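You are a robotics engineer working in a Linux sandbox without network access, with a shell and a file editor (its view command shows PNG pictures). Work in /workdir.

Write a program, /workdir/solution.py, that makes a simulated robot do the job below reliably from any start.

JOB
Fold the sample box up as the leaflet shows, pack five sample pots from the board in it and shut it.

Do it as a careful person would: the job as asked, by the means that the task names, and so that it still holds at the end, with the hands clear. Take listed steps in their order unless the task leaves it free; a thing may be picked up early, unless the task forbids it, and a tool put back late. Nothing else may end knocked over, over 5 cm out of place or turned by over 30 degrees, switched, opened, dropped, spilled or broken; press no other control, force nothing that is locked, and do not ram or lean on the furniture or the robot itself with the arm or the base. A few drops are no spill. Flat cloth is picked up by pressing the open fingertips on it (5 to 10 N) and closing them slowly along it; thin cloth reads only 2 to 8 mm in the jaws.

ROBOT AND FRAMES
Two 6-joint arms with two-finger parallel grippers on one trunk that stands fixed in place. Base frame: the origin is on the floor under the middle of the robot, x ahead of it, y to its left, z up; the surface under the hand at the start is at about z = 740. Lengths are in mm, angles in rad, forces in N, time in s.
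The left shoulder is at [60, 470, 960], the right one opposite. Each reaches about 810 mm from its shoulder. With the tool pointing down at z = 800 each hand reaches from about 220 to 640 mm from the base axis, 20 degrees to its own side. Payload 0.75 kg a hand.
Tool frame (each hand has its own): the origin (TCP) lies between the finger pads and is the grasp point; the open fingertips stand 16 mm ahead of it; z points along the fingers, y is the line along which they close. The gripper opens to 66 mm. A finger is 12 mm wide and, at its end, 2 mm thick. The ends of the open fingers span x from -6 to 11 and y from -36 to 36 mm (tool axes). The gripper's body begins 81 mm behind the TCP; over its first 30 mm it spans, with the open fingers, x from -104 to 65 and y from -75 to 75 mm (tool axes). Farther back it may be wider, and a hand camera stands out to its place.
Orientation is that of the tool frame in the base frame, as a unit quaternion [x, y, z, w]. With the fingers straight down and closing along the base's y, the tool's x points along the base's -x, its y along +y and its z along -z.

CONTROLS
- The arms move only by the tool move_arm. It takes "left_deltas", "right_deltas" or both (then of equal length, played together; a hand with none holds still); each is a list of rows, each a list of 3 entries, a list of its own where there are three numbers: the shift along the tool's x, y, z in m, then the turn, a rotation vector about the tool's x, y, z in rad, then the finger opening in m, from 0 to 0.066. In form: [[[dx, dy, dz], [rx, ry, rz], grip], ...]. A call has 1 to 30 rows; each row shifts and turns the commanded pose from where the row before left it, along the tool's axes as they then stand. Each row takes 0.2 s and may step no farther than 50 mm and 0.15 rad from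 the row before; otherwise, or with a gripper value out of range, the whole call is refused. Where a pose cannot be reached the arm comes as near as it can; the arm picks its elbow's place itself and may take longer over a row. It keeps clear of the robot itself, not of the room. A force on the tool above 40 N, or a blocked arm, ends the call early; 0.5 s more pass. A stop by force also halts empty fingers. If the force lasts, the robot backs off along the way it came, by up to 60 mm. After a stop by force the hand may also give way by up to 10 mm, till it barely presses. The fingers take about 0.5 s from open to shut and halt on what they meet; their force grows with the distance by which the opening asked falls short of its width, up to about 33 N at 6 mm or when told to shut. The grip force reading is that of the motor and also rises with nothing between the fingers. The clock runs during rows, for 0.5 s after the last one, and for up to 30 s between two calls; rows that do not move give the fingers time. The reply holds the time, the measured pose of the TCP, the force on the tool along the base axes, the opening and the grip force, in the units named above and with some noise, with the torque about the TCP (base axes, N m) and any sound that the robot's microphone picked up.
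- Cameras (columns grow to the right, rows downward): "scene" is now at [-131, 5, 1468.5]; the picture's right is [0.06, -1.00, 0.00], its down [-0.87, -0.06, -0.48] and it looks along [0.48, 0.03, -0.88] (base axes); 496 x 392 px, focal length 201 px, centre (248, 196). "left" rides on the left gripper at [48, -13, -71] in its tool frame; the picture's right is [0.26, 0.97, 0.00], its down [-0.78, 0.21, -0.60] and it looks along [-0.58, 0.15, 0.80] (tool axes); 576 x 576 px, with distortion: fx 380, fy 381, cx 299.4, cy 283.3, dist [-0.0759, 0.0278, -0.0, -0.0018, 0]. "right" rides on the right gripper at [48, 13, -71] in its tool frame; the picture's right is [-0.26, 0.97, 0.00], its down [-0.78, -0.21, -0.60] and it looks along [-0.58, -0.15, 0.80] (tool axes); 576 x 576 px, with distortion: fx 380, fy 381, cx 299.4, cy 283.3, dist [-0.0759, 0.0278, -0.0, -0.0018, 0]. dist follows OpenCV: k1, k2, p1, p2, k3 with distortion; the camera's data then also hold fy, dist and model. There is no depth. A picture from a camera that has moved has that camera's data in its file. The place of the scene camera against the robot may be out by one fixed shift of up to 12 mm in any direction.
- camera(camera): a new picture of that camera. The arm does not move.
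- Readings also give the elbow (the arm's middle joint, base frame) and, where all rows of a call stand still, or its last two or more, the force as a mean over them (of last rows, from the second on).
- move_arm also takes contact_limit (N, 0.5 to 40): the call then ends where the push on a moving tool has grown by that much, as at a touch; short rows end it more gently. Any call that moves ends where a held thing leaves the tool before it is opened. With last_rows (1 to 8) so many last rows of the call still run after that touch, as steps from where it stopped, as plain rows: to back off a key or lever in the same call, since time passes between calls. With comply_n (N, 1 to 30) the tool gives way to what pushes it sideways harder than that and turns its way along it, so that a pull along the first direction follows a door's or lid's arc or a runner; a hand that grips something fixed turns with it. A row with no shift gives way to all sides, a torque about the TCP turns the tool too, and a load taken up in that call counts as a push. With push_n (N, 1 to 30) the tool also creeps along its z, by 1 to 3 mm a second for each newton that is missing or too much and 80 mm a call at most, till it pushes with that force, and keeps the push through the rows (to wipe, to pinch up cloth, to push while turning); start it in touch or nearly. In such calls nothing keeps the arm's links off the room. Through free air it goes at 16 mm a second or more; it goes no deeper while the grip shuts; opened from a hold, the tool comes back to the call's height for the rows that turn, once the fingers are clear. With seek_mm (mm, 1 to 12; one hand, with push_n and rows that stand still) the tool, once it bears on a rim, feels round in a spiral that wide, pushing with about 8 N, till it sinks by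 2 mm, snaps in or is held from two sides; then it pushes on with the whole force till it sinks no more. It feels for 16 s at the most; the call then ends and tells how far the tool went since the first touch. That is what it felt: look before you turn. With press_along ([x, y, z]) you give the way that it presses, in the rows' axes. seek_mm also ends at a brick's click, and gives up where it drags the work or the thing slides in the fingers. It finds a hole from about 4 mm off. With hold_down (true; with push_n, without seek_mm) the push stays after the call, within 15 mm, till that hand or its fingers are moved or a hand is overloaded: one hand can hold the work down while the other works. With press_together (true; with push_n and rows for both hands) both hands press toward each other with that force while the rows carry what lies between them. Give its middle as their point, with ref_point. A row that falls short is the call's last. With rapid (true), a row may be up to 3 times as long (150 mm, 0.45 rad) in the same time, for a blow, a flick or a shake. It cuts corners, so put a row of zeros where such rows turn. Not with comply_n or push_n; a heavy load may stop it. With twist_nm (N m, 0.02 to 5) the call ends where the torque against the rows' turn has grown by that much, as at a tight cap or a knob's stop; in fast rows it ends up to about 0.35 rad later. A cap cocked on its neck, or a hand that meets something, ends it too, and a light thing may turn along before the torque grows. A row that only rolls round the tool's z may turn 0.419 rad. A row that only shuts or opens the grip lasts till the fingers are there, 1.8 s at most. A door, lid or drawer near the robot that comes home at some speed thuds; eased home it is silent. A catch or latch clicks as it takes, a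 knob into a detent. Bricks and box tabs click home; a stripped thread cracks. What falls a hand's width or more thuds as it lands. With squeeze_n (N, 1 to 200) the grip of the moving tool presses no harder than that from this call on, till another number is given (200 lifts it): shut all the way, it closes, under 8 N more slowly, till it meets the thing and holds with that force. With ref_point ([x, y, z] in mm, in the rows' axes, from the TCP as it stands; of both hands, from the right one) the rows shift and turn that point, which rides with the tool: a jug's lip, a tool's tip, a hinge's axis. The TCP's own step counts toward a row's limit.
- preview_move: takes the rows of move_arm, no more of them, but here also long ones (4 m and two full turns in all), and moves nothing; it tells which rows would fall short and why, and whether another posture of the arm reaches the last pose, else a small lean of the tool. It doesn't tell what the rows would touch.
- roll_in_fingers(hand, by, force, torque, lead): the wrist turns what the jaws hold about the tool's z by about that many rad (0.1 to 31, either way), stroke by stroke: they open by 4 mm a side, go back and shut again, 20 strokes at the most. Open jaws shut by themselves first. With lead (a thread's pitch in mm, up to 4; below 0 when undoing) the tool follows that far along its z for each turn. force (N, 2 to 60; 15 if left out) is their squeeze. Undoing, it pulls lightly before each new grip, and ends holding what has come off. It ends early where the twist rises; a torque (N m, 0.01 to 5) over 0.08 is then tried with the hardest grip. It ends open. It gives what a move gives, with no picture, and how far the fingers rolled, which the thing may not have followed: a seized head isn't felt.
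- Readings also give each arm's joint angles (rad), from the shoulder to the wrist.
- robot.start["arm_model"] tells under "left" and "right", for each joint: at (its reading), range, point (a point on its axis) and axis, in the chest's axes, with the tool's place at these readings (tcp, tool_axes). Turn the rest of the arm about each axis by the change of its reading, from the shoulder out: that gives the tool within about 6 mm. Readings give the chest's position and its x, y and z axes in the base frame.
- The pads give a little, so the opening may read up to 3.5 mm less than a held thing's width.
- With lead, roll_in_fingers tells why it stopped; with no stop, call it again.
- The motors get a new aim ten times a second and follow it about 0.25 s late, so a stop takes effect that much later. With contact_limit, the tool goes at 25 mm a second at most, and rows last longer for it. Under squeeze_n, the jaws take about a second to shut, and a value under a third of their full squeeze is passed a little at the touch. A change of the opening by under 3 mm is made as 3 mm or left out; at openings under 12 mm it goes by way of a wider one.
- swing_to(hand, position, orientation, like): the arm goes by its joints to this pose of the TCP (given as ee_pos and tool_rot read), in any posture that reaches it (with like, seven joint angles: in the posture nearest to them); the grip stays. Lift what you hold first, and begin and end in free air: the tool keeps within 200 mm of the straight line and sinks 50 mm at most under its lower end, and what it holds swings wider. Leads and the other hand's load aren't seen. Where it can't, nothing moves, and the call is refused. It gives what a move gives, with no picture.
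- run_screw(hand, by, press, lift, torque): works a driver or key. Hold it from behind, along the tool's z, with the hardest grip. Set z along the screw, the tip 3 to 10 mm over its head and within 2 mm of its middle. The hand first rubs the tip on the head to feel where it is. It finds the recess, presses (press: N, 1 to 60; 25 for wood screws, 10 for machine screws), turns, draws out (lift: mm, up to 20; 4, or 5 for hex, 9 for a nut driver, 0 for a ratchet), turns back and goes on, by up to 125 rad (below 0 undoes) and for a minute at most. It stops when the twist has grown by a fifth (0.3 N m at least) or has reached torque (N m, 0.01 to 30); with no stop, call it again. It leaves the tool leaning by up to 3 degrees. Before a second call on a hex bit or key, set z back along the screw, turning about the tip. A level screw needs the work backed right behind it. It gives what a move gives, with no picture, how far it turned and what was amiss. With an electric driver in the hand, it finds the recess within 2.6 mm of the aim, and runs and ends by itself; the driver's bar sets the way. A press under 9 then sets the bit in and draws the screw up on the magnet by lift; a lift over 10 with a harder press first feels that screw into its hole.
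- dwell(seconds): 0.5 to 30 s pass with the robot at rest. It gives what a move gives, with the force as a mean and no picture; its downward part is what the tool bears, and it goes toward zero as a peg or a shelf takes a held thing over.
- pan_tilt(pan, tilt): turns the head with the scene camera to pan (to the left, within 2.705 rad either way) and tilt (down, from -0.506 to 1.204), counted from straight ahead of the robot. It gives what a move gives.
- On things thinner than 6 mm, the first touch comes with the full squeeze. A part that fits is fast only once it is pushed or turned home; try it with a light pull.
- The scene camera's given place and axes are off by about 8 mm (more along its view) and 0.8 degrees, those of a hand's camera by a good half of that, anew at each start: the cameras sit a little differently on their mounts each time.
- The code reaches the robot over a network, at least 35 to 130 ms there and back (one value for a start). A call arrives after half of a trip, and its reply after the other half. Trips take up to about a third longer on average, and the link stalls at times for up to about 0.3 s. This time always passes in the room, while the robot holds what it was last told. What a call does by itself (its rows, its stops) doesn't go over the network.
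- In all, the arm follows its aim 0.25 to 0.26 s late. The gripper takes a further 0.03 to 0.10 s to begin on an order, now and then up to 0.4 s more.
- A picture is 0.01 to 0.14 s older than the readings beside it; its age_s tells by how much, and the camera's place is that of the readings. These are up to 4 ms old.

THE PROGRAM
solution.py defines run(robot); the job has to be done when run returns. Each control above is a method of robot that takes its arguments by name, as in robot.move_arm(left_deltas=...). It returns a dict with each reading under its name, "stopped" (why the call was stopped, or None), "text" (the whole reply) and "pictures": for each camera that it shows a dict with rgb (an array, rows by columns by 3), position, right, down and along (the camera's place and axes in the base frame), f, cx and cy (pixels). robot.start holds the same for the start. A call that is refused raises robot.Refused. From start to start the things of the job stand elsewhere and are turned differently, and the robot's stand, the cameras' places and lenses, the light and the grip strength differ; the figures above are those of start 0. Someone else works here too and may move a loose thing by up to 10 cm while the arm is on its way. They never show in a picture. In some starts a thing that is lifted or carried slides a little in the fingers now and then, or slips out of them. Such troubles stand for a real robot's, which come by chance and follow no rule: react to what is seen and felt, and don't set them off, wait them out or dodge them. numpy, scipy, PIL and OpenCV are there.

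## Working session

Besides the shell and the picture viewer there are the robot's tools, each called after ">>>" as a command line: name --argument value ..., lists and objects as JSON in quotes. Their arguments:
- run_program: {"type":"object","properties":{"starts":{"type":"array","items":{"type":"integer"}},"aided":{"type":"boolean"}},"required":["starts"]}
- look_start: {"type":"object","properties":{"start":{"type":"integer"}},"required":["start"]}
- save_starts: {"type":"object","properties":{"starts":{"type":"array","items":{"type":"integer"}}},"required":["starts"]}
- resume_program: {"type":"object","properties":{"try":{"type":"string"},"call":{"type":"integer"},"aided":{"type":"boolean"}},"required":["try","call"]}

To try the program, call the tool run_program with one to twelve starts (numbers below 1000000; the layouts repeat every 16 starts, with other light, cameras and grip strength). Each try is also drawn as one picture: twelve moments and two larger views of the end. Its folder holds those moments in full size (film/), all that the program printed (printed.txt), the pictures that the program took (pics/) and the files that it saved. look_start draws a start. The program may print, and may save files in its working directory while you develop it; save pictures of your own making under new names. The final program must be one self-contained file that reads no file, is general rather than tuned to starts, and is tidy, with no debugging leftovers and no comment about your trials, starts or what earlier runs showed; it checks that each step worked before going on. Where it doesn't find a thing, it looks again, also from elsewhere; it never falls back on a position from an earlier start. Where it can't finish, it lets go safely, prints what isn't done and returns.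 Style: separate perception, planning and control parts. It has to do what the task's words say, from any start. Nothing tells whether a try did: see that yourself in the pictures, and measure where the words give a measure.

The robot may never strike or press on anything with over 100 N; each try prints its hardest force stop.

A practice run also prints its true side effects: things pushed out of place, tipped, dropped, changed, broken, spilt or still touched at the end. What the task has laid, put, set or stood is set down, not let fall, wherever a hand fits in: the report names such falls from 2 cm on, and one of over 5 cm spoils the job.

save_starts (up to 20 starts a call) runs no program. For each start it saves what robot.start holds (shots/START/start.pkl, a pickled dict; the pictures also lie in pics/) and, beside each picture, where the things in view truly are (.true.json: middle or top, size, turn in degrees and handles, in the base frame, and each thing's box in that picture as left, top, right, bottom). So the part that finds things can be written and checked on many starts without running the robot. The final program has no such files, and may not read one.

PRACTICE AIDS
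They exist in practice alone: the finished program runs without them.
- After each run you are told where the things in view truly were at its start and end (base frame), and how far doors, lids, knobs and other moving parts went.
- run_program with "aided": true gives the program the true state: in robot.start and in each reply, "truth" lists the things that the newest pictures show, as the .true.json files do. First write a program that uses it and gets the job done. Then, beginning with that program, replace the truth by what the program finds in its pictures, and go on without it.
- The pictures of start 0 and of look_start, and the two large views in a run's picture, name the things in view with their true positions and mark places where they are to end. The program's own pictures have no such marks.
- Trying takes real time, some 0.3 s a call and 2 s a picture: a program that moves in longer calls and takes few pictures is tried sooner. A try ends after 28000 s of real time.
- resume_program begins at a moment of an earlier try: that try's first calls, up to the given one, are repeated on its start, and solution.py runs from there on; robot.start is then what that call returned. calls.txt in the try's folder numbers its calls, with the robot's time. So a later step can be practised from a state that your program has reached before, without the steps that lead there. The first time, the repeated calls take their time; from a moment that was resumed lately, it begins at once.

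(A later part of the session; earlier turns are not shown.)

```bash
cd /workdir; cat src/e_job.py
```

```text
# ======================================================================================================================
# The job: looking after the world
# ======================================================================================================================

WELL_SEEN, SEEN, FEW_EDGES, MOVED = 0.6, 0.45, 60, 15.0


class Astray(Trouble):
    """A thing is not where it was; nothing has been touched."""


class NoPot(Astray):
    """There is no pot where one was seen."""


class Bench:
    """Keeps the picture of the world up to date, and moves the hands about in it."""

    def __init__(self, robot):
        self.rig, self.world, self.false_alarm = Rig(robot), None, False

    def travel(self, hand, joints, grip, laden=False):
        rig = self.rig
        route = plan_travel(hand, rig.joints(hand), joints, max(grip, rig.gap(hand)), self.world, rig.balls(OTHER[hand]), laden)
        if not rig.follow_joints(hand, route, grip, carrying=laden):
            raise Trouble(f'the {hand} arm was stopped on its way: {rig.reading["stopped"]}')

    def park(self, hand):
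        if np.abs(self.rig.joints(hand) - park_joints(hand))[:3].max() > 0.1:
            self.travel(hand, park_joints(hand), self.rig.servo[hand].grip)

    def reach(self, hand, stroke, laden=False):
        """Travels to where a stroke begins."""
        joints = solve_arm(hand, stroke.tcp[0] - self.rig.calibration[hand].shift, stroke.rot[0])
        self.travel(hand, joints, stroke.grip[0], laden)
        self.rig.regain_step(hand)

    def withdraw(self, hand):
        """Wherever a hand is at work, it opens a little and draws back along its fingers."""
        rig = self.rig
        now, gap = rig.pose(hand), rig.gap(hand)
        if now.tip[0, 2] < TABLE_Z + 180 and now.rot[0, 2, 2] < 0:
            gaps = np.minimum(gap + np.array([3, 6, 10, 14, 18]), FULL_GAP)
            opened = replace(now[[0] * 5], gap=gaps, grip=gaps).shifted(vectors(0, 0, [0, 1, 2, 3, 4]))
            away = opened + opened.onward(80 * unit(Z - now.rot[0, :, 2]), 12)
            rig.follow(hand, away[:max(1, np.argmin(np.r_[rig.within_reach(hand, away), False]))])
        rig.regain_step(hand)

    def view(self, hand, points, distance, taken=()):
        rig = self.rig
        joints = plan_view(hand, rig.calibration[hand].seat, points, distance, self.world, rig.balls(OTHER[hand]),
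                           rig.joints(hand), taken)
        if joints is None:
            raise Trouble(f'the {hand} camera cannot be brought over the place')
        self.travel(hand, joints, FULL_GAP)
        return rig.picture(hand)

    def survey(self):
        """Finds all things, and calibrates arms and cameras on the flat blank, which must lie still meanwhile."""
        rig = self.rig
        for hand in HANDS:
            rig.regain_step(hand)
            rig.follow_joints(hand, park_joints(hand)[None], FULL_GAP)
        for pan in (None, None, 0.25, -0.2, 0.0):
            if pan is not None:
                rig.call('pan_tilt', pan=pan, tilt=1.05)
            rig.forget_calibration()
            scene = rig.picture('scene')
            blank = find_blank(scene)
            self.world = blank and find_world(scene, blank.box)
            if self.world and self.calibrate_on(blank, scene):
                scene = rig.picture('scene')
                box, share = fit_box(scene, blank.box, ())
                self.note('survey', share, apart(box, blank.box))
                self.world = find_world(scene, blank.box)
                if self.world and share > SEEN and apart(box, blank.box) < 5:
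                    return
        raise Trouble('the blank and the board are not to be found')

    def calibrate_on(self, blank, scene):
        views = [scene]
        for hand in HANDS:
            taken = []
            for distance in (330, 260, 260, 300):
                view = self.view(hand, blank.box.rim(50), distance, taken)
                if not taken:
                    find_mount(view)
                taken.append(view)
                if match_view(view, blank, self.world.fixtures()) > WELL_SEEN:
                    views.append(view)
                    calibrate(views, blank)
            self.park(hand)
            self.note('views', len(views))
            if sum(view.camera == hand for view in views) < 3:
                return False
        return True

    def sight(self, view, reach=0, sweep=0, in_doubt=(), held=()):
        screens = [*self.world.screens(), *held]
        if reach:
            return find_box(view, self.world.box, screens, reach, sweep, in_doubt)
        return fit_box(view, self.world.box, screens)

    def look(self, in_doubt=()):
        """Finds the box anew, and the angles of the panels in doubt; gives the last view and the box as seen in it."""
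        hand = min(HANDS, key=lambda hand: np.linalg.norm(SHOULDER[hand] - self.world.box.frame.origin))
        taken, sights = [], []
        self.park(OTHER[hand])
        while len(sights) < (3 if in_doubt else 1):
            missed = len(taken) - len(sights)
            if missed > 3:
                raise Trouble('the box is not to be seen as it should be')
            if missed % 2 and not sights:
                self.park(hand)
                box, share = self.sight(self.rig.picture('scene'), 130 * (missed + 1) / 2, 60 * missed, in_doubt)
                self.world = self.world.at(box.place) if share > SEEN else self.world
            taken.append(self.view(hand, self.world.box.rim(50), 350, taken))
            box, share = self.sight(taken[-1], 54, 24, in_doubt)
            if share > WELL_SEEN - 0.04 * missed:
                sights.append((taken[-1], box))
                self.world = self.world.at(box.place)
        self.world = self.world.bent(find_angles(sights, self.world.screens(), in_doubt))
        return sights[-1]

    def pots_in_box(self, view):
        frame = self.world.box.frame
        return [frame.into(foot)[:2] for foot in find_pots(view, frame.origin[:2], (100, 100), CARD) if self.world.in_box(foot)]

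    def loose_pots(self, view, middle, reach):
        """The pots outside the box that the view shows near a place, but for those that the box itself would hide."""
        feet = [self.world.foot(x, y) for x, y, _ in find_pots(view, middle, reach, CARD * 2, 0.5) if self.world.may_stand(x, y)]
        return [foot for foot in feet
                if not any(solid.hides(view.frame().origin, foot + POT_HEIGHT * Z) for solid in self.world.box.solids().values())]

    def watch_board(self):
        """Finds the loose pots and their board anew, if the scene shows that they have moved."""
        for hand in HANDS:
            self.park(hand)
        scene, known = self.rig.picture('scene'), self.world.pots
        pots = self.loose_pots(scene, *SEARCHED)[:len(known)]
        if known and len(pots) == len(known) and cdist(pots, known).min(1).max() > MOVED / 2:
            self.world.board = refind_board(scene, self.world.board)
            self.world.pots = [self.world.foot(x, y) for x, y, _ in pots]
            self.note('BOARD', self.world.board, cdist(pots, known).min(1))

    def take_stock(self, false_pots=()):
        """Finds the pots anew: in the box, then in the scene, then with the hands' cameras from all over the table."""
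        def add(view, middle, reach):
            for foot in self.loose_pots(view, middle, reach):
                if (len(self.world.pots) + len(self.world.packed) < POT_COUNT
                        and all(np.linalg.norm(foot - other) > POT_RADIUS for other in [*self.world.pots, *false_pots])):
                    self.world.pots.append(foot)

        packed = self.pots_in_box(self.look()[0])
        self.world = replace(self.world, pots=[], packed=packed)
        for hand in HANDS:
            self.park(hand)
        scene = self.rig.picture('scene')
        self.world.board = refind_board(scene, self.world.board)
        add(scene, *SEARCHED)
        for x, y in [self.world.board[:2], self.world.box.place[:2], *grid((330, 560), (-200, 50, 300, 520))]:
            if len(self.world.pots) + len(self.world.packed) >= POT_COUNT:
                break
            hand = 'left' if y > 0 else 'right'
            self.park(OTHER[hand])
            add(self.view(hand, vectors(*(grid((-90, 90), (-90, 90)) + (x, y)).T, TABLE_Z), 350), (x, y), (190, 190))
        self.note('stock', len(self.world.pots), len(self.world.packed))


# ======================================================================================================================
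# The job: the steps
# ======================================================================================================================

SETTING_TIME, LID_BLOCKED = 6.0, 7.5
ONE_CARD, DOUBLE_WALL, JAMMED, POT_HELD = (1.0, 6.0), (6.5, 17.0), 22.0, (32.0, 46.0)


class Hands(Bench):
    """Does single steps as they were planned, and feels whether they work."""

    def placed(self, plan):
        frame = self.world.box.frame @ plan.way.frame
        return {name: stroke.placed(frame) for name, stroke in plan.way.strokes.items()}

    def confirm(self, hand, held=()):
        """From where the hand is, and past what it holds, sees that the box is still there, and just where."""
        view = self.rig.picture(hand)
        if len(Sighting(view, BoxShape(self.world.box), [*self.world.screens(), *held]).visible()) < FEW_EDGES:
            return
        box, share = self.sight(view, held=held)
        if share < WELL_SEEN:
            box, share = max((box, share), self.sight(view, 40, 16, held=held), key=lambda found: found[1])
        excused, self.false_alarm = self.false_alarm, False
        if share >= SEEN and apart(box, self.world.box) < 2 * MOVED:
            self.world = self.world.at(box.place)
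        elif not excused:
            raise Astray('the box is not where it was')

    def begin(self, plan, first='descend'):
        """Brings the hands to their work, and gives the strokes for where the box is then seen to be."""
        rig, other = self.rig, OTHER[plan.hand]
        self.park(other)
        self.reach(plan.hand, self.placed(plan)[first])
        if plan.hold:
            self.reach(other, plan.hold.shifted(70 * Z))
        self.confirm(plan.hand)
        if plan.hold:
            rig.move(other, plan.hold.shifted(70 * Z).onward(-58 * Z, 20))
            rig.press(other, plan.hold, 20)
        return self.placed(plan)

    def let_go(self, plan):
        if plan.hold:
            self.rig.move(OTHER[plan.hand], plan.hold + plan.hold.onward(70 * Z, 15))
            self.park(OTHER[plan.hand])

    def expect(self, hand, least, most, complaint):
        self.note(complaint[:14], self.rig.gap(hand))
        if not least <= self.rig.gap(hand) <= most:
            raise Trouble(complaint)

    def level(self, plan, strokes):
        """Seats one fingertip after the other; gives the strokes, turned by as much as the hand was out of level."""
        rig, hand = self.rig, plan.hand
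        axis = (self.world.box.frame @ plan.way.frame).rot[:, 1]
        rig.move(hand, strokes['descend'])
        for _ in range(3):
            rig.press(hand, strokes['outer seat'], SEAT_PUSH)
            bias = -rig.touch(hand, strokes['inner seat']) / SEAT_LEVER
            self.note('seat', np.degrees(bias))
            strokes = {name: stroke.turned(from_rotvec(bias * axis)) for name, stroke in strokes.items()}
            if abs(np.degrees(bias)) < SEAT_ROCK / 2:
                return strokes
        raise Trouble('the fingers do not come to stand level')

    def pump(self, plan, pinch, rock, ease):
        """Rocks from where the fingers have come to stand; tells whether they still had the edge at the end."""
        rig, hand, crease = self.rig, plan.hand, self.world.box.frame @ plan.way.frame
        rig.move(hand, pinch, squeeze_n=8)
        gap, inward = rig.gap(hand), crease.rot[:, 0]
        wider = np.clip(gap - pinch.gap[-1], -8, 8)
        slid = inward * ((rig.locate(hand, pinch.widened(wider)) - pinch.tip[-1]) @ inward)
        rig.move(hand, rock.widened(wider).shifted(slid).pushing(rock.force + firming(hand, crease)), squeeze_n=10)
        rig.wait(1.5)
        held = rig.gap(hand) > gap - 4.8
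        self.note('rock', wider, rig.gap(hand) - gap, crease.into(SHOULDER[hand])[0].round(), rig.force(hand)[2])
        rig.move(hand, ease.widened(wider).shifted(slid))
        return held

    def prise(self, plan, strokes, angle):
        """Lifts a flap off the table, from the angle that it has. A lift in which the edge seems to slip is done again."""
        lifts = sum(name.startswith('pinch') for name in strokes)
        for number in range(np.searchsorted([*FLAP_LIFTS[1:], FLAP_LIFTS[-1] + 14], angle + 3), lifts):
            for _ in range(1 if number else 3):
                if self.pump(plan, *(strokes[f'{name} {number}'] for name in ('pinch', 'rock', 'ease'))):
                    break

    def fold_flap(self, plan, step):
        rig, hand = self.rig, plan.hand
        strokes = self.level(plan, self.begin(plan))
        self.prise(plan, strokes, self.world.box.angles[step.panels[0]])
        rig.move(hand, strokes['fork'])
        rig.move(hand, strokes['shut'], squeeze_n=25)
        self.expect(hand, *ONE_CARD, 'the flap is not between the fingers')
        rig.move(hand, strokes['fold'])
        rig.wait(SETTING_TIME)
        self.expect(hand, *ONE_CARD, 'the flap has left the fingers')
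        rig.move(hand, strokes['return'])
        if 'crease' in strokes:
            rig.move(hand, strokes['part'])
            rig.press(hand, strokes['anchor'], 18)
            rig.move(hand, strokes['crease'], squeeze_n=25)
            rig.wait(SETTING_TIME)
            self.note('peak')
        rig.move(hand, strokes['leave'])

    def fold_ear(self, plan, step):
        rig, hand = self.rig, plan.hand
        strokes = self.begin(plan)
        first = int(np.searchsorted([end - 25 for _, _, end, _ in EAR_SWEEPS[:-1]], self.world.box.angles[step.panels[0]]))
        for sweep in range(first, len(EAR_SWEEPS)):
            if sweep == first:
                rig.move(hand, strokes[f'anchor {sweep}'][[0] * 3].shifted(vectors(0, 0, [75, 45, 15])))
            rig.press(hand, strokes[f'anchor {sweep}'], 16)
            rig.move(hand, strokes[f'sweep {sweep}'], squeeze_n=20)
            rig.wait(SETTING_TIME / (len(EAR_SWEEPS) - sweep))
            self.expect(hand, ONE_CARD[0], JAMMED, 'the ear has not come along')
            rig.move(hand, strokes[f'return {sweep}'])

    def fold_wall(self, plan, step):
        rig, hand = self.rig, plan.hand
        strokes = self.begin(plan)
        rig.move(hand, strokes['descend'] + strokes['hold'], squeeze_n=25)
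        self.expect(hand, *ONE_CARD, 'the wall is not between the fingers')
        rig.move(hand, strokes['leave'])

    def fold_front(self, plan, step):
        """Goes on from where the three panels of the front wall stand."""
        rig, hand = self.rig, plan.hand
        wall, top, inner = (self.world.box.angles[name] for name in FRONT[:3])
        flat = wall < 25 and top == 0
        strokes = self.begin(plan, 'descend' if flat else 'enter')
        if flat:
            strokes = self.level(plan, strokes)
            self.prise(plan, strokes, inner)
            rig.move(hand, strokes['stand'])
            rig.wait(SETTING_TIME / 2)
            self.note('stood')
        rig.move(hand, strokes['sink' if flat else 'enter'])
        if top == 0:
            rig.move(hand, strokes['clamp'], squeeze_n=200)
            self.expect(hand, *ONE_CARD, 'the inner wall is not between the fingers')
            rig.move(hand, strokes['twist'])
            rig.wait(SETTING_TIME)
            self.expect(hand, ONE_CARD[0], DOUBLE_WALL[0], 'the inner wall has left the fingers')
            self.world = self.world.bent({'wall top': rest_angle(90)})
            rig.move(hand, strokes['part'])
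        self.roll_over(hand, strokes)
        self.let_go(plan)

    def roll_over(self, hand, strokes):
        """Takes the inner wall down over the ears, and works it lower till its tabs click."""
        rig, clicks = self.rig, self.rig.clicks
        rig.move(hand, strokes['rear'] + strokes['roll'], squeeze_n=200)
        self.note('rolled')
        rig.move(hand, strokes['squeeze'])
        self.expect(hand, *DOUBLE_WALL, 'the inner wall has not come down')
        self.world = self.world.bent({'wall top': 80.0})
        for shears in range(1, 7):
            rig.move(hand, strokes['shear'])
            self.note('sheared', rig.gap(hand))
            rig.move(hand, strokes['regrip'])
            if shears > 2 and rig.clicks > clicks:
                break
        rig.move(hand, strokes['leave'])
        if rig.clicks == clicks:
            raise Trouble('the tabs have not clicked')

    def fold_back(self, plan, step):
        rig, hand = self.rig, plan.hand
        strokes = self.begin(plan)
        rig.move(hand, strokes['descend'] + strokes['hold'], squeeze_n=12)
        self.expect(hand, *ONE_CARD, 'the wing is not between the fingers')
        rig.move(hand, strokes['rise'])
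        rig.wait(SETTING_TIME)
        self.expect(hand, *ONE_CARD, 'the wing has left the fingers')
        rig.move(hand, strokes['sink'] + strokes['leave'])
        self.let_go(plan)

    def fold_lid(self, plan, step):
        rig, back, front = self.rig, plan.hand, plan.partner.hand
        tucking = self.begin(plan.partner)
        self.reach(back, self.placed(plan)['descend'])
        self.confirm(back)
        sweeping = self.placed(plan)
        rig.move(front, tucking['descend'])
        rig.move(back, sweeping['descend'] + sweeping['sweep'])
        self.note('swept')
        rig.move(front, tucking['around'] + tucking['take'])
        self.tuck(front, tucking)
        rig.wait(SETTING_TIME)
        rig.move(front, tucking['leave'])
        rig.move(back, sweeping['leave'])
        rig.wait(SETTING_TIME)

    def tuck(self, hand, strokes):
        """Pushes the flap in and the lid down. A flap that is felt to land on the wall is pushed farther in."""
        rig, inward = self.rig, self.world.box.frame.rot[:, 1]
        for farther in (0, 5, 8):
            rig.move(hand, (strokes['push'] + strokes['tuck']).shifted(farther * inward))
            self.note('tuck', rig.force(hand) @ self.world.box.frame.rot)
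            if rig.force(hand)[2] < LID_BLOCKED:
                rig.move(hand, strokes['slip'] + strokes['press'])
                self.note('press', rig.force(hand) @ self.world.box.frame.rot)
                if rig.force(hand)[2] < 1.5 * LID_BLOCKED:
                    return
            rig.move(hand, strokes['slip'][-1] + strokes['take'][[-1] * 4])
        raise Trouble('the flap does not go in behind the front wall')

    def slide(self, plan, places):
        """Takes hold of the box and moves it through these places."""
        rig, hand = self.rig, plan.hand
        strokes = self.begin(plan)
        home = self.world.box.frame.inverse()
        rig.move(hand, strokes['descend'])
        if plan.way.touching:
            rig.move(hand, strokes['hold'], squeeze_n=25)
            self.expect(hand, *ONE_CARD, 'the wall is not between the fingers')
            held = strokes['hold'][-1].shifted(2 * Z)
        else:
            rig.press(hand, strokes['hold'], 12)
            held = strokes['hold']
        path = [held.placed(on_table(place) @ home) for place in places[1:]]
        path = sum(path[1:], path[0])
        if not plan.way.touching:
            path = path.pushing(6 * unit(np.diff(path.tip, axis=0, prepend=held.tip)) - 12 * Z)
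        self.world = self.world.at(places[len(places) // 2])
        rig.move(hand, path)
        self.world = self.world.at(places[-1])
        rig.move(hand, self.placed(plan)['leave'])

    def spot_pot(self, hand, foot):
        """Where the pot truly stands that is expected at this foot, or None."""
        seen = find_pots(self.rig.picture(hand), foot[:2], (24, 24), foot[2] - TABLE_Z)
        return seen[0] if seen else None

    def pick(self, plan):
        rig, hand = self.rig, plan.hand
        self.park(OTHER[hand])
        self.reach(hand, plan.pick.shifted(plan.start + HOVER * Z))
        foot = self.spot_pot(hand, plan.start)
        if foot is None:
            raise NoPot('a pot is not where it was')
        self.note('pot', foot - plan.start)
        self.world = self.world.without(plan.start)
        pick = plan.pick.shifted(foot)
        rig.move(hand, pick.shifted(HOVER * Z).onward(-HOVER * Z, 20))
        rig.move(hand, replace(pick, grip=np.zeros(1))[[0] * 5], squeeze_n=15)
        self.expect(hand, *POT_HELD, 'the pot is not between the fingers')
        return foot

    def set_down(self, hand, pose):
        """Lowers the held pot from above, till the hand has this pose, and lets go of it."""
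        held = replace(pose, grip=np.zeros(1))
        self.rig.move(hand, held.shifted(HOVER * Z).onward((8 - HOVER) * Z, 18) + held.shifted(8 * Z).onward(-10 * Z, 3.5), carrying=True)
        self.rig.move(hand, pose[[0] * 3] + pose.onward(HOVER * Z, 20))

    def carry(self, plan):
        """A pot that cannot be taken to its goal is put back."""
        rig, hand, box = self.rig, plan.hand, self.world.box
        home, goal = plan.pick.shifted(self.pick(plan)), plan.goal
        try:
            rig.move(hand, replace(home, grip=np.zeros(1)).onward(HOVER * Z, 16), carrying=True)
            self.reach(hand, replace(plan.place, grip=np.zeros(1)).shifted(goal + HOVER * Z), laden=True)
            if self.world.in_box(goal):
                self.confirm(hand, [pot_solid(goal + HOVER * Z, 4)])
                goal = self.world.box.frame.out(box.frame.into(goal))
            self.expect(hand, *POT_HELD, 'the pot has slipped')
        except Trouble:
            rig.wait(1)
            if rig.gap(hand) > POT_HELD[0]:
                self.reach(hand, replace(home, grip=np.zeros(1)).shifted(HOVER * Z), laden=True)
                self.set_down(hand, home)
            raise
        self.set_down(hand, plan.place.shifted(goal))
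        foot = self.spot_pot(hand, goal)
        if foot is None:
            raise Trouble('the pot does not stand where it was put')
        self.note('stands', foot - goal)
        if self.world.in_box(foot):
            self.world.packed.append(self.world.box.frame.into(foot)[:2])
        else:
            self.world.pots.append(foot)


# ======================================================================================================================
# The job: order, checks and second tries
# ======================================================================================================================

MOST_TROUBLES = 25


class Job(Hands):
    def __init__(self, robot):
        super().__init__(robot)
        self.done, self.spent, self.snags, self.troubles = set(), [], [], 0

    def work(self):
        self.survey()
        self.fold(FOLDING, CLOSING)
        self.pack()
        self.fold(CLOSING)

    def left_undone(self):
        steps = [step.name for step in sum(FOLDING, [])] + ['pots'] + [step.name for step in sum(CLOSING, [])]
        return [name for name in steps if name not in self.done]

    def agenda(self, groups):
        return [group for group in ([step for step in group if step.name not in self.done] for group in groups) if group]

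    def fold(self, groups, later=()):
        """Works through groups of steps; those of one group may come in any order."""
        while self.agenda(groups):
            plan = step = None
            try:
                plan, step = self.next_step(self.agenda([*groups, *later]))
                self.mark_before(plan, step)
                getattr(self, 'fold_' + step.kind)(plan, step)
                self.check(step)
            except Trouble as trouble:
                touched = plan is not None and not isinstance(trouble, Astray)
                if touched:
                    self.spent.append(plan.way)
                self.recover(trouble, step.panels if touched else ())
                if not touched or step.kind == 'lid' or not step.holds(self.world.box):
                    continue
            self.done.add(step.name)
            self.mark(step.name)

    def check(self, step):
        """Sees that the panels have stayed where the step has taken them. A lid that is shut hides the pots."""
        before, self.world = self.world.box, self.world.bent(step.result)
        view, seen = self.look()
        if step.kind == 'back':
            angles = find_angles([(view, seen)], self.world.screens(), step.panels)
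            seen, self.world = seen.bent(angles), self.world.bent(angles)
        if step.kind == 'lid':
            seen = seen.bent({'lid': 0.0} if len(self.pots_in_box(view)) > 1 else find_angles([(view, seen)], (), ('lid',)))
        self.note('seen', *[seen.angles[name] for name in step.panels])
        if not step.holds(seen) or apart(seen, before) > 2 * MOVED:
            raise Trouble(f'the {step.name} may not have stayed')

    def pack(self):
        """Packs the pots, where the lid is to be shut if the box can be taken there, and counts them."""
        false_pots, placed = [], False
        while 'pots' not in self.done:
            plan = None
            try:
                self.take_stock(false_pots)
                if len(self.world.packed) >= POT_COUNT:
                    self.done.add('pots')
                elif not placed:
                    placed = True
                    self.move_box(CLOSING)
                self.mark('before pots')
                while len(self.world.packed) < POT_COUNT:
                    plan = plan_packing(self.world)
                    if plan is None:
                        placed = False
                        raise Trouble('no pot is in sight and in reach')
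                    self.carry(plan)
            except Trouble as trouble:
                if isinstance(trouble, NoPot):
                    false_pots = false_pots[-1:] + [plan.start]
                self.recover(trouble)
        self.mark('pots')

    def recover(self, trouble, in_doubt=()):
        """Takes the hands away and finds the box anew; gives up when there has been too much trouble."""
        while True:
            self.note('TROUBLE', str(trouble))
            self.troubles += 1
            if self.troubles > MOST_TROUBLES:
                raise trouble
            try:
                for hand in HANDS:
                    self.withdraw(hand)
                before = self.world.box
                self.look(in_doubt)
                self.false_alarm = isinstance(trouble, Astray) and apart(before, self.world.box) < MOVED / 2
                self.note('found', *[self.world.box.angles[name] for name in in_doubt])
                return
            except Trouble as more:
                trouble = more

    def fresh_plan(self, ways):
        """A way that has failed is taken again only if no other will do."""
        return choose([way for way in ways if way not in self.spent] or ways, self.world, AMPLE - 5) or choose(ways, self.world)

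    def next_step(self, agenda):
        """A plan for one of the steps that are due, after moving the box if that makes room for it."""
        for least in (GOOD_ROOM, -np.inf):
            plans = [(self.fresh_plan(step.ways(self.world.box)), step) for step in agenda[0]]
            plans = [(plan, step) for plan, step in plans if plan and plan.merit >= least]
            if plans:
                return max(plans, key=lambda entry: entry[0].merit)
            self.move_box(agenda)
        raise Trouble(f'the {agenda[0][0].name} cannot be reached')

    def move_box(self, agenda):
        self.watch_board()
        path = plan_station(self.world, agenda, self.snags)
        self.note('station', *([] if path is None else [path[-1]]))
        while path is not None and len(path) > 1:
            plan, part = plan_slide(self.world, path)
            if not plan:
                return
            self.slide(plan, part)
            self.look()
            if apart(self.world.box, self.world.box.at(part[-1])) > 3 * MOVED:
                self.snags.append(part[np.argmin(place_gaps(part, self.world.box.place)):][:4][-1])
                raise Trouble('the box has not followed the hand')
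            path = path[len(part) - 1:]

    def stand_clear(self):
        for move, hand in itertools.product((self.withdraw, self.park), HANDS) if self.world else ():
            with contextlib.suppress(Trouble):
                move(hand)


def run(robot):
    job = Job(robot)
    try:
        job.work()
    except Trouble as trouble:
        print(f'Giving up: {trouble}. Not done: {", ".join(job.left_undone())}.')
    finally:
        job.stand_clear()
```

```bash
cd /workdir; sed -n 1,430p src/c_plan.py
```

```text
# ======================================================================================================================
# Planning: room for the arms
# ======================================================================================================================

WRIST_REACH, BODY_MARGIN, HAND_MARGIN, FINGER_MARGIN, AMPLE = 597.0, 8.0, 14.0, 2.0, 20.0


def joint_room(hand, joints):
    """For each posture, how far it is from the ends of the arm's range, in mm at the hand."""
    ends = np.minimum(joints - JOINT_RANGE[:, 0], JOINT_RANGE[:, 1] - joints).min(-1)
    upper = np.linalg.norm(UPPER_ARM)
    bend = joints[..., 2] - np.arctan2(UPPER_ARM[0], UPPER_ARM[2])
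    stretch = np.sqrt(upper ** 2 + FOREARM ** 2 + 2 * upper * FOREARM * np.cos(bend))
    return np.minimum(200 * (ends - 0.09), WRIST_REACH - stretch)


def ball_room(balls, world, touching=(), leading=()):
    """For each posture, the mm that hand and forearm have to spare, but for panels that the fingers touch or lead along."""
    clear = np.where(ON_FINGER, np.inf, balls[..., 2] - TABLE_Z - CARD)
    for solid in world.fixtures():
        clear = np.minimum(clear, solid.distance(balls))
    near = np.full_like(clear, np.inf)
    for name, solid in [*world.box.raised_solids().items(), *enumerate(world.contents())]:
        if name not in leading:
            near = np.minimum(near, np.where(ON_FINGER & (name in touching), np.inf, solid.distance(balls)))
    clear, near = clear - BALL_RADII, near - BALL_RADII
    return np.where(ON_FINGER, 3 * (np.minimum(clear, near) - FINGER_MARGIN),
                    np.minimum(clear - BODY_MARGIN, 3 * (near - 2 * FINGER_MARGIN))).min(-1)


def room_between(balls, others):
    """For each posture of one arm, the mm to spare from all the postures of the other."""
    centres, radii = others.reshape(-1, 3), np.tile(BALL_RADII, others[..., 0, 0].size)
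    gaps = np.min([cKDTree(centres[radii == radius]).query(balls)[0] - radius for radius in np.unique(radii)], axis=0)
    return (gaps - BALL_RADII).min(-1) - HAND_MARGIN


def park_joints(hand):
    waist = 40.0 if hand == 'left' else 0.0
    return solve_arm(hand, SHOULDER[hand] + vectors(200 * cosd(waist), 200 * sind(waist), 80), hand_rot(waist + 90))


def plan_travel(hand, start, goal, gap, world, others, laden=False):
    """Joint angles along a free way between two postures, lifting the arm as far as needed."""
    def spare(joints):
        arm = Arm(hand, joints)
        balls = arm.balls(gap)
        rooms = [ball_room(balls, world), room_between(balls, others)]
        if laden:
            solids = [TABLE, *world.fixtures(), *world.box.solids().values()]
            rooms += [solid.distance(arm.tcp + arm.rot @ PADS) - 1.5 * POT_RADIUS for solid in solids]
        return np.min(rooms, axis=0)

    def lifted(joints, by):
        return joints - by * np.eye(6)[1]

    needed, park = min(6.0, spare(np.array([start, goal])).min() - 1), park_joints(hand)
    lifts = sorted(itertools.product((0, 0.12, 0.25, 0.4, 0.6), repeat=2), key=sum)
    routes = [[lifted(start, a), lifted(goal, b)] for a, b in lifts]
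    routes += [[lifted(start, a), np.r_[start[0], park[1:3], start[3:]], np.r_[goal[0], park[1:3], goal[3:]], lifted(goal, b)]
               for a, b in lifts]
    for route in routes:
        if spare(polyline([start, *route, goal], 0.06)).min() >= needed:
            return polyline([start, *route, goal], 0.17)[1:]
    raise Trouble(f'there is no free way for the {hand} arm')


def leaning(hand, points, lean, roll):
    """Fingers down, the wrist leaning toward the arm's shoulder."""
    x, y, _ = np.moveaxis(SHOULDER[hand] - points, -1, 0)
    return hand_rot(np.degrees(np.arctan2(y, x)), lean) @ turn(2, roll)


def plan_view(hand, seat, points, distance, world, others, near, taken=()):
    """A posture in which the hand's camera sees most of these points, from another side than in the views already taken."""
    target = points.mean(0)
    lean, roll, factor = grid(np.arange(-30, 46, 7.5), np.arange(-180, 180, 15.0), [0.8, 1.0, 1.25]).T
    rots = leaning(hand, target, lean, roll)
    along = rots @ seat.rot[:, 2]
    tcps = target - along * (distance * factor)[:, None] - rots @ seat.origin
    joints = solve_arm(hand, tcps, rots)
    rays = unit((points - tcps[:, None]) @ rots - seat.origin)
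    fingers = hand_balls(FULL_GAP)[BALL_SIDES != 0] - seat.origin
    hidden = ((fingers ** 2).sum(-1) - (rays @ fingers.T) ** 2 < (HAND_BALLS[BALL_SIDES != 0, 3] + 3) ** 2).any(-1)
    seen = ~hidden & (np.abs(rays @ seat.rot[:, :2]).max(-1) < 0.7 * rays @ seat.rot[:, 2])
    merit = (80 * seen.mean(-1) - 60 * np.hypot(along[:, 0], along[:, 1]) ** 2 - 50 * np.abs(factor - 1)
             - 4 * np.abs(joints - near).max(-1))
    for view in taken:
        merit += 25 * np.minimum(np.linalg.norm(rots[:, :, 0] - view.carrier().rot[:, 0], axis=-1), 1.4)
    reachable = np.flatnonzero(joint_room(hand, joints) > 5)
    balls = Arm(hand, joints[reachable]).balls(FULL_GAP)
    free = reachable[(ball_room(balls, world) > 12) & (room_between(balls, others) > 10)
                     & (balls[..., 2].min(-1) > TABLE_Z + 70)]
    return joints[free[np.argmax(merit[free])]] if len(free) else None


# ======================================================================================================================
# Planning: the strokes of each step, in the frame of the box
# ======================================================================================================================

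@dataclass(eq=False)
class Way:
    """One way to do a step: named strokes, the panels that the fingers touch, and the panel angles passed through."""
    strokes: dict
    touching: tuple = ()
    stages: tuple = ({},)
    held_on: tuple = ()
    cost: float = 0.0
    frame: Frame = field(default_factory=lambda: Frame.flat(0, 0, 0))
    leading: tuple = ()
    partners: tuple = ()

    def __post_init__(self):
        self.outline = sum((s[np.unique(np.linspace(0, len(s) - 1, 4).astype(int))] for s in self.strokes.values()),
                           next(iter(self.strokes.values()))[0]).placed(self.frame)


@dataclass
class Plan:
    """A way and the hand that takes it; for the other hand, a pose that holds the box down or a plan of its own."""
    way: Way
    hand: str
    merit: float
    hold: Stroke = None
    partner: 'Plan' = None


def on_flap(radius, angle, inward=0.0):
    """In the frame of a crease, a point of its flap."""
    return vectors(-radius * cosd(angle) + inward * sind(angle), 0, CARD / 2 + radius * sind(angle) + inward * cosd(angle))


def level_tilt(gap, clear=0.0):
    """The tilt at which one finger stands on the card and the other is so far off the table."""
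    return -np.degrees(np.arcsin((CARD - clear) / gap))


def seating(flip, lean, beyond=6.0):
    """One finger comes down on the table beyond a flap's edge, and the hand rocks onto the other, behind the crease."""
    outer = vectors(BEHIND - FULL_GAP, 0, 0)
    rots = hand_rot(0, level_tilt(FULL_GAP) + np.array([-SEAT_ROCK, 0, SEAT_ROCK, SEAT_ROCK]), lean, flip)
    above = np.r_[vectors(-beyond, 0, [75, 45, 22, 12, 7]), ramp([-beyond, 0, 7], 7 * Z, 4)]
    return {'descend': Stroke.of_tip(outer + above, rots[0], FULL_GAP, -flip),
            'outer seat': Stroke.of_tip(outer, rots[0], FULL_GAP, -flip),
            'inner seat': Stroke.of_tip(vectors(BEHIND, 0, CARD), rots[1:], FULL_GAP, flip, force=-SEAT_PUSH * Z)}


def pumping(length, flip, lean, lifts):
    """The outer finger takes the flap by its edge, and the hand rocks on the inner one to lift it.

    The flap keeps a part of each lift, so that the next one, from the next of these angles, takes it higher."""
    strokes = {}
    for number, start in enumerate(lifts):
        anchors = vectors((4 if number else BEHIND) - np.interp(RISES, [4, 22], [0, 2]), 0, CARD)
        to_edge = on_flap(length, start + RISES, -CARD / 2) - anchors
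        slopes, width = np.degrees(np.arctan2(to_edge[:, 2], -to_edge[:, 0])), np.linalg.norm(to_edge, axis=1)
        tilts = slopes - slopes[0] + level_tilt(width[0], TIP_CLEAR + start / 15)
        gaps = width * cosd(slopes - tilts)
        closing = np.r_[FULL_GAP, ramp(FULL_GAP, gaps[0], 5), [gaps[0]] * 3]
        opening = np.minimum(gaps[-1] + 3 + 5 * np.arange(9), FULL_GAP)
        strokes[f'pinch {number}'] = Stroke.of_tip(
            anchors[0], hand_rot(0, level_tilt(closing, TIP_CLEAR + (start + closing - gaps[0]) / 15), lean, flip), closing, flip,
            np.where(closing > gaps[0], closing, gaps[0] - OVERCLOSE), (3, 0, -15.5))
        rock = Stroke.of_tip(anchors, hand_rot(0, tilts, lean, flip), gaps, flip, gaps[0] - OVERCLOSE / 2, (3, 0, -19))
        ease = Stroke.of_tip(anchors[-1], hand_rot(0, np.linspace(tilts[-1], 2, 9), lean, flip), opening, flip)
        strokes.update({f'rock {number}': rock, f'ease {number}': (rock[[-1, -1]] + ease).pushing(LIGHT_PUSH)})
    return strokes


def firming(hand, crease):
    """The force to add through a rock: an arm that lifts an edge toward itself tends to lose its footing."""
    away = np.clip(0.15 + 3 * unit(crease.into(SHOULDER[hand]))[0], 0, 1)
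    return away * vectors(5, 0, np.interp(RISES, [22, 36], [-6, 0])) @ crease.rot.T


def forking(length, flip, lean):
    """From the end of the prising, one finger goes under the lifted flap, the other comes down on it, and they shut."""
    tilt, gap, depth = -30.0, 34.0, 20.0
    upward, across = vectors(sind(tilt), 0, cosd(tilt)), vectors(cosd(tilt), 0, -sind(tilt))
    beside = on_flap(length, 19, -CARD / 2) - 3 * across
    under = beside - upward * (beside[2] - 3) / upward[2]
    share, rot = np.linspace(0, 1, 9)[1:], hand_rot(0, tilt, lean, flip)
    fork = Stroke.of_tip(np.linspace(vectors(4 - FULL_GAP, 0, 9), under, 9)[1:],
                         hand_rot(0, 4 + (tilt - 4) * share, lean, flip), FULL_GAP + (gap - FULL_GAP) * share ** 2, -flip)
    inner = on_flap(length - depth, np.array([28, 28, 39, 50, 60, 60, 60]), CARD / 2)
    meet = Stroke.of_tip(np.linspace(under + across * gap, inner[0], 6)[1:-1], rot, np.linspace(gap, 14, 6)[1:-1], flip)
    shut = Stroke.of_tip(inner, rot, [14, 14, 10, 6, CARD, CARD, CARD], flip, [14, 14, 10, 6, 0, 0, 0])
    return {'fork': fork, 'shut': meet + shut}, length - depth


def swinging(radius, start, end, flip, lean, gap=0.0):
    angles = ramp(start, end, 6)
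    return Stroke.of_tip(on_flap(radius, angles), hand_rot(0, angles - 90, lean, flip), gap)


def creasing(start, behind, points, overclose, flip, lean):
    """With a standing flap between the fingers, one goes down behind it and the other presses it over by these points."""
    anchor, push = vectors(behind, 0, CARD), -18 * Z
    over = Stroke.of_tip(anchor + 10 * Z, hand_rot(0, 3, lean, flip), FULL_GAP, flip)
    to_flap = np.r_[vectors([-64], 0, [3]), points - anchor]
    gaps = np.linalg.norm(to_flap, axis=1)
    crease = Stroke.of_tip(anchor, hand_rot(0, np.degrees(np.arctan2(to_flap[:, 2], -to_flap[:, 0])), lean, flip), gaps, flip,
                           gaps - overclose, push)
    part = Stroke.of_tip(np.linspace(start, anchor + 10 * Z, 7)[1:], hand_rot(0, np.linspace(-15, 3, 7)[1:], lean, flip),
                         np.minimum(np.linspace(0, 80, 7)[1:], FULL_GAP), flip)
    return {'part': part, 'anchor': over.shifted(-10 * Z), 'crease': crease,
            'leave': replace(crease, grip=gaps + 4)[np.r_[-1, len(gaps) - 1:0:-2]].pushing(LIGHT_PUSH) + over + over.onward(70 * Z, 20)}


SEAT_ROCK, SEAT_PUSH, SEAT_LEVER, TIP_CLEAR, BEHIND = 2.2, 12.0, 56.0, 0.4, 7.0
PUMP, OVERCLOSE, SWING, EAR_PEAK, LIGHT_PUSH = 43.0, 11.0, 128.0, 147.0, -10 * Z
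FLAP_PEAKS = {'left side': 158.0, 'right side': 158.0, 'left lid wing': 172.0,
              'right lid wing': 172.0, 'lid flap': 116.0}
FLAP_LIFTS, RISES = (0, 17), np.r_[np.linspace(0, 2.1, 5), 3, 4.5, ramp(4.5, PUMP, 3.5)]
LEANS = (0, -12, 12, -24, 24)


def rest_angle(peak):
    """Where a crease springs back to."""
    return 0.65 * (peak - 11)


@functools.cache
def flap_ways(name):
    """Ways to fold a flap while its parent lies flat."""
    panel, peak, ways = PANELS[name], FLAP_PEAKS[name], []
    angles, swing = ramp(70, peak, 8), min(peak, SWING)
    points = np.r_[vectors([-14], 0, [17]), on_flap(np.linspace(24, 30, len(angles)), angles, -CARD / 2)]
    for along, flip, lean in itertools.product((0, -22, 22), (1, -1), LEANS):
        fork, radius = forking(panel.length, flip, lean)
        strokes = {**seating(flip, lean), **pumping(panel.length, flip, lean, FLAP_LIFTS), **fork,
                   'fold': swinging(radius, 60, swing, flip, lean), 'return': swinging(radius, swing, rest_angle(swing), flip, lean)}
        if peak > swing:
            strokes.update(creasing(on_flap(radius, rest_angle(swing)), 46, points, 0, flip, lean))
        else:
            opened = strokes['return'][[-1] * 3].opened(34)
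            strokes['leave'] = opened + opened.onward(-60 * opened.rot[0, :, 2], 20)
        ways.append(Way(strokes, (name,), ({name: 60}, {name: swing}), (), abs(along) / 8 + lean ** 2 / 45,
                        panel.frame @ Frame.flat(0, along, 0)))
    return tuple(ways)


@functools.cache
def ear_ways(name):
    """One finger stands inside the ear, and the other comes round it from outside and takes the ear along.

    The first sweep keeps the finger flat on the ear, so that it cannot push the side wall over and jam the ear."""
    ear, side = PANELS[name], PANELS[PANELS[name].parent]
    outward, onward = -side.frame.rot[:, 0], -ear.frame.rot[:, 0]
    corner, push = vectors(side.crease[0], ear.crease[1], CARD), -16 * Z

    def beside_ear(radius, angle, clear):
        radius, angle, clear = (np.reshape(value, (-1, 1)) for value in (radius, angle, clear))
        return (corner + radius * (cosd(angle) * onward - sind(angle) * outward)
                + clear * (sind(angle) * onward + cosd(angle) * outward))

    def sweeping(radius, start, end, least, flip):
        angles = np.r_[[start] * 3, ramp(start, end, 7)]
        anchor = beside_ear(radius, end, -CARD / 2)[0]
        outer = beside_ear(np.maximum(radius * cosd(end - angles), least), angles, np.r_[28, 20, 13, np.linspace(7, 0, len(angles) - 3)])
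        x, y, _ = (anchor - outer).T
        gaps = np.minimum(np.hypot(x, y), FULL_GAP)
        return Stroke.of_tip(anchor, hand_rot(np.degrees(np.arctan2(y, x)), np.interp(gaps, [5, 40], [0, 4]), 0, flip), gaps, flip)

    ways = []
    for flip in (1, -1):
        sweeps = [sweeping(*sweep, flip) for sweep in EAR_SWEEPS]
        strokes = {'descend': sweeps[0][[0] * 3].shifted(vectors(0, 0, [75, 45, 15]))}
        for number, (sweep, onward_sweep) in enumerate(zip(sweeps, sweeps[1:] + [None])):
            back = sweep[[-1, -1, -2, -3, -4, -5, -6, -8, -10, 1, 0, 0]].pushing(LIGHT_PUSH)
            if onward_sweep:
                above = Stroke.of_tip(np.linspace(sweep.tip[0], onward_sweep.tip[0], 5) + 10 * Z, Slerp([0, 4], Rotation.from_matrix(
                    [sweep.rot[0], onward_sweep.rot[0]]))(range(5)).as_matrix(), FULL_GAP, flip)
            else:
                above = back.onward(70 * Z, 18).pushing(0)
            strokes.update({f'anchor {number}': sweep[0], f'return {number}': back + above,
                            f'sweep {number}': (sweep + replace(sweep[[-1] * 2], grip=np.zeros(2))).pushing(push)})
        ways.append(Way(strokes, (name, ear.parent), tuple({name: angle} for angle in (0, 60, EAR_PEAK))))
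    return tuple(ways)


EAR_SWEEPS = ((47, 0, 56, 26), (40, 26, 110, 30), (50, 58, EAR_PEAK, 30))
FRONT = ('front wall', 'wall top', 'inner wall', 'left front ear', 'right front ear')
SIDES = ('left side', 'right side')
LID = ('back wall', 'lid', 'left lid wing', 'right lid wing', 'lid flap')
ROLLED, TWIST_TILT = dict.fromkeys(FRONT + SIDES, 90.0), -52.0


def raising(flip, lean):
    """The edge of the inner wall is bent up a little; the outer finger goes under it and lifts the front wall by it.

    The finger keeps to a circle that holds the three panels taut."""
    def outer(points, tilts=-45):
        return Stroke.of_tip(points, hand_rot(0, tilts, lean, flip), FULL_GAP, -flip)

    bending = {**seating(flip, lean), **pumping(PANELS['wall top'].length + PANELS['inner wall'].length, flip, lean, FLAP_LIFTS[:1])}
    under = (outer(np.linspace((-109, 0, 6), (-111, 0, 5), 8), np.linspace(-4, -45, 8))
             + outer(polyline([(-105, 0, 5), (-99, 0, 5.5), (-87, 0, 9)], 6.5)))
    slopes, sink = ramp(1, 86, 5), outer(on_flap(88, ramp(86, 27, 9)))
    return {**{name: stroke.shifted(-PANELS['front wall'].length * X) for name, stroke in bending.items()},
            'stand': under + outer(on_flap(np.interp(slopes, [15, 86], [87, 90]), slopes)), 'sink': sink,
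            'enter': sink[[-1] * 4].shifted(np.outer([-70, -45, -20, 0], sink.rot[-1, :, 2]))}


def twisting(flip, lean):
    """The fingers hold inner wall and wall top flat between them, so that only the crease at their tips can give."""
    wall, tilt = TWIST_TILT + 90, TWIST_TILT
    hinge, rot = on_flap(PANELS['front wall'].length, wall), hand_rot(0, tilt, lean, flip)
    gaps, tilts = np.r_[ramp(44, 6, 7), 3, 3, 3], ramp(tilt, tilt + 90, 6)
    insert = Stroke.of_tip(on_flap(ramp(86, PANELS['front wall'].length, 8), wall), rot, 44)
    twist = Stroke.of_tip(hinge, hand_rot(0, tilts, lean, flip), CARD, 0, 0)
    shares = np.linspace(0, 1, 9)[1:]
    part = Stroke.of_tip(on_flap(49 - 4 * shares, wall, -CARD / 2 - 6 * shares), hand_rot(0, tilt + 50 * (1 - shares), lean, flip),
                         np.minimum(130 * shares, FULL_GAP), -flip)
    return {'clamp': insert + Stroke.of_tip(hinge, rot, gaps, 0, gaps * (gaps > CARD)), 'twist': twist,
            'part': twist[np.flatnonzero(tilts > tilt + 46)[::-1]] + part}


def rolling(flip, lean):
    """The outer finger backs the front wall, the inner one takes the inner wall down, and both squeeze it home."""
    walls = ramp(TWIST_TILT + 85, 90, 7)
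    rear = Stroke.of_tip(on_flap(45.5, walls, -CARD / 2), hand_rot(0, TWIST_TILT, lean, flip), FULL_GAP, -flip,
                         force=np.outer(walls / 90, 3 * X))

    def outside(heights, tilts, gaps, grips, inward, down):
        return Stroke.of_tip(vectors(-CARD / 2, 0, heights), hand_rot(0, tilts, lean, flip), gaps, -flip, grips,
                             vectors(inward, 0, np.negative(down)))

    gaps, tilts, heights, down = polyline([(FULL_GAP, TWIST_TILT, 47, 0), (22, -45, 47, 0), (22, -25, 46, 8), (23, -3, 45, 10),
                                           (35, -3, 38, 5), (36, 2, 28, 5), (36, 2, 9, 3)], 4).T
    closing = np.r_[ramp(36, 10, 2), 10, 10, 10]
    opened = outside(12, [4, 2, 0], 34, 34, 0, 0)
    return {'rear': rear, 'roll': outside(heights, tilts, gaps, gaps, 3, down),
            'squeeze': outside(9, np.interp(closing, [10, 26], [-1, 2]), closing, np.minimum(closing, 2 * closing - 26), 3, 3),
            'shear': outside(9, np.r_[ramp(-2, 7, 1.5), 7, 7], 10, 0, 3, 6),
            'regrip': outside(9, [6, 3, 0, -3, -3, -3, -3, -3], [14] * 4 + [10] * 4, [14] * 4 + [0] * 4, 0, 0),
            'leave': opened + opened.onward(70 * Z, 20)}


@functools.cache
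def front_ways():
    """Ways to raise the front wall and to roll it over the ears."""
    ways = []
    for along, flip, lean in itertools.product((0, -18, 18), (1, -1), LEANS[:3]):
        strokes = {**raising(flip, lean), **twisting(flip, lean), **rolling(flip, lean)}
        ways.append(Way(strokes, FRONT, ({}, {'front wall': 45}, {'front wall': 75}, ROLLED), ('rear of base',), abs(along) / 8 + abs(lean) / 3,
                        PANELS['front wall'].frame @ Frame.flat(0, along, 0), FRONT))
    return tuple(ways)


@functools.cache
def wall_ways(name, angle=80.0):
    """Ways to take hold of a side wall that stands at about this angle, and to leave it upright."""
    ways = []
    for along, flip, lean in itertools.product((0, -30, 30), (1, -1), (0, -20, 20, -34, 34)):
        descend = Stroke.of_tip(on_flap(30, angle) + vectors(0, 0, [60, 35, 15, 0]), hand_rot(0, angle - 90, lean, flip), 40)
        upright = swinging(30, angle, 90 if angle == 90 else 97, flip, lean)
        opened = upright[[-1] * 3].opened(34)
        strokes = {'descend': descend, 'hold': descend[[-1] * 4].opened(0),
                   'leave': upright + upright[[-1] * 3] + opened + opened.onward(60 * Z, 20)}
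        ways.append(Way(strokes, (name,), cost=abs(along) / 8 + abs(lean) / 3, frame=PANELS[name].frame @ Frame.flat(0, along, 0)))
    return tuple(ways)


@functools.cache
def drag_ways():
    """Ways to drag the flat blank with a fingertip."""
    ways = []
    for heading, y in itertools.product(range(0, 360, 45), (30, 60)):
        descend = Stroke.of_tip(vectors(0, y, CARD + np.array([170, 120, 70, 40, 20, 10])), hand_rot(heading))
        ways.append(Way({'descend': descend, 'hold': descend[-1].shifted(-10 * Z), 'leave': descend[:1:-1]}))
    return tuple(ways)


def grip_ways(box):
    """Sets of ways to move the box: one for each side wall that stands, or else the ways to drag it."""
    angle = 90.0 if box.angles['front wall'] > 50 else 80.0
    return [wall_ways(name, angle) for name in SIDES if box.angles[name] > 50] or [drag_ways()]


def on_lid(wall, lid):
    """The frame that takes points of the flat lid to where they are at these angles of back wall and lid."""
    return PANELS['back wall'].folded(wall) @ PANELS['lid'].folded(lid)


@functools.cache
def back_ways(wall, lid):
    """Ways to raise the back wall from these angles by a wing of the lid, which swivels between the fingertips.

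    The base tips up less readily when it is held down on its floor than on the top of the front wall."""
    ways, walls = [], np.r_[wall, ramp(wall, max(BACK_PEAK - lid, wall + 8), 4)]
    stages = [{'back wall': min(angle, 90), 'lid': lid + max(angle - 90, 0)} for angle in walls]
    for (held_on, cost), side, flip, leans in itertools.product(((('middle of base',), 0), (FRONT[:3], 14)), (1, -1), (1, -1),
                                                                ((0, 38), (20, 44), (-20, 38))):
        pivots = np.array([on_lid(*stage.values()).out([side * PANELS['lid'].outline[0, 0], 210, 30]) for stage in stages])
        rise = Stroke.of_pads(pivots, hand_rot(180, 0, np.interp(walls + lid, [0, BACK_PEAK], leans), flip))
        sink = rise[::-1][:int((walls > walls[-1] / 2).sum())]
        opened = sink[[-1] * 3].opened(34)
        strokes = {'descend': rise[[0] * 4].opened(40).shifted(np.outer([-70, -45, -20, 0], rise.rot[0, :, 2])),
                   'hold': rise[[0] * 4], 'rise': rise[1:], 'sink': sink,
                   'leave': opened + opened.onward(-60 * opened.rot[0, :, 2], 20)}
        ways.append(Way(strokes, (), (stages[0], stages[len(stages) // 2], stages[-1]), held_on, cost + abs(leans[0]) / 10, leading=LID))
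    return tuple(ways)


def lid_top(slope, along):
    """A point on the outside of the lid, so far from its hinge, while the back wall stands."""
    return vectors(0, 74 - along * cosd(slope) + CARD / 2 * sind(slope), 50.7 + along * sind(slope) + CARD / 2 * cosd(slope))


@functools.cache
def tuck_ways():
    """Ways for the hand in front: it keeps the box from sliding, then takes the lid by its edge and tucks the flap in."""
    ways = []
    for (tilt, gap, inmost), flip, lean in itertools.product(((-25, 35, 104), (-15, 40, 97)), (1, -1), (0, -15, 15, -28, 28)):
        def fork(points, tilts=tilt):
            return Stroke.of_tip(points, hand_rot(90, tilts, lean, flip), gap, flip)

        edge = inmost + 26
        around = polyline([(0, -84, 38), (0, -102, 60), (0, -102, 150), (0, -24, 178)], 14)
        slopes = ramp(50, 25, 2.5)
        pressed = fork(lid_top(np.array([7, 5, 3.5, 2, 1, 0.5]), 128))
        strokes = {'descend': fork(polyline([(0, -92, 110), (0, -86, 38), (0, -77, 36)], 15), -38),
                   'around': fork(around, np.interp(range(len(around)), [3, 9], [-38, tilt])),
                   'take': fork(np.r_[[(0, -16, 164)], lid_top(slopes, edge - (slopes - 25) / 5)]),
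                   'push': fork(lid_top(np.linspace(25, 21, 9), np.linspace(edge, inmost, 9))),
                   'tuck': fork(lid_top(ramp(21, 11, 2), inmost + np.array([0, 0, 1, 2, 3]))),
                   'slip': fork(lid_top(np.linspace(11, 9, 6), np.linspace(inmost + 6, 128, 6))),
```

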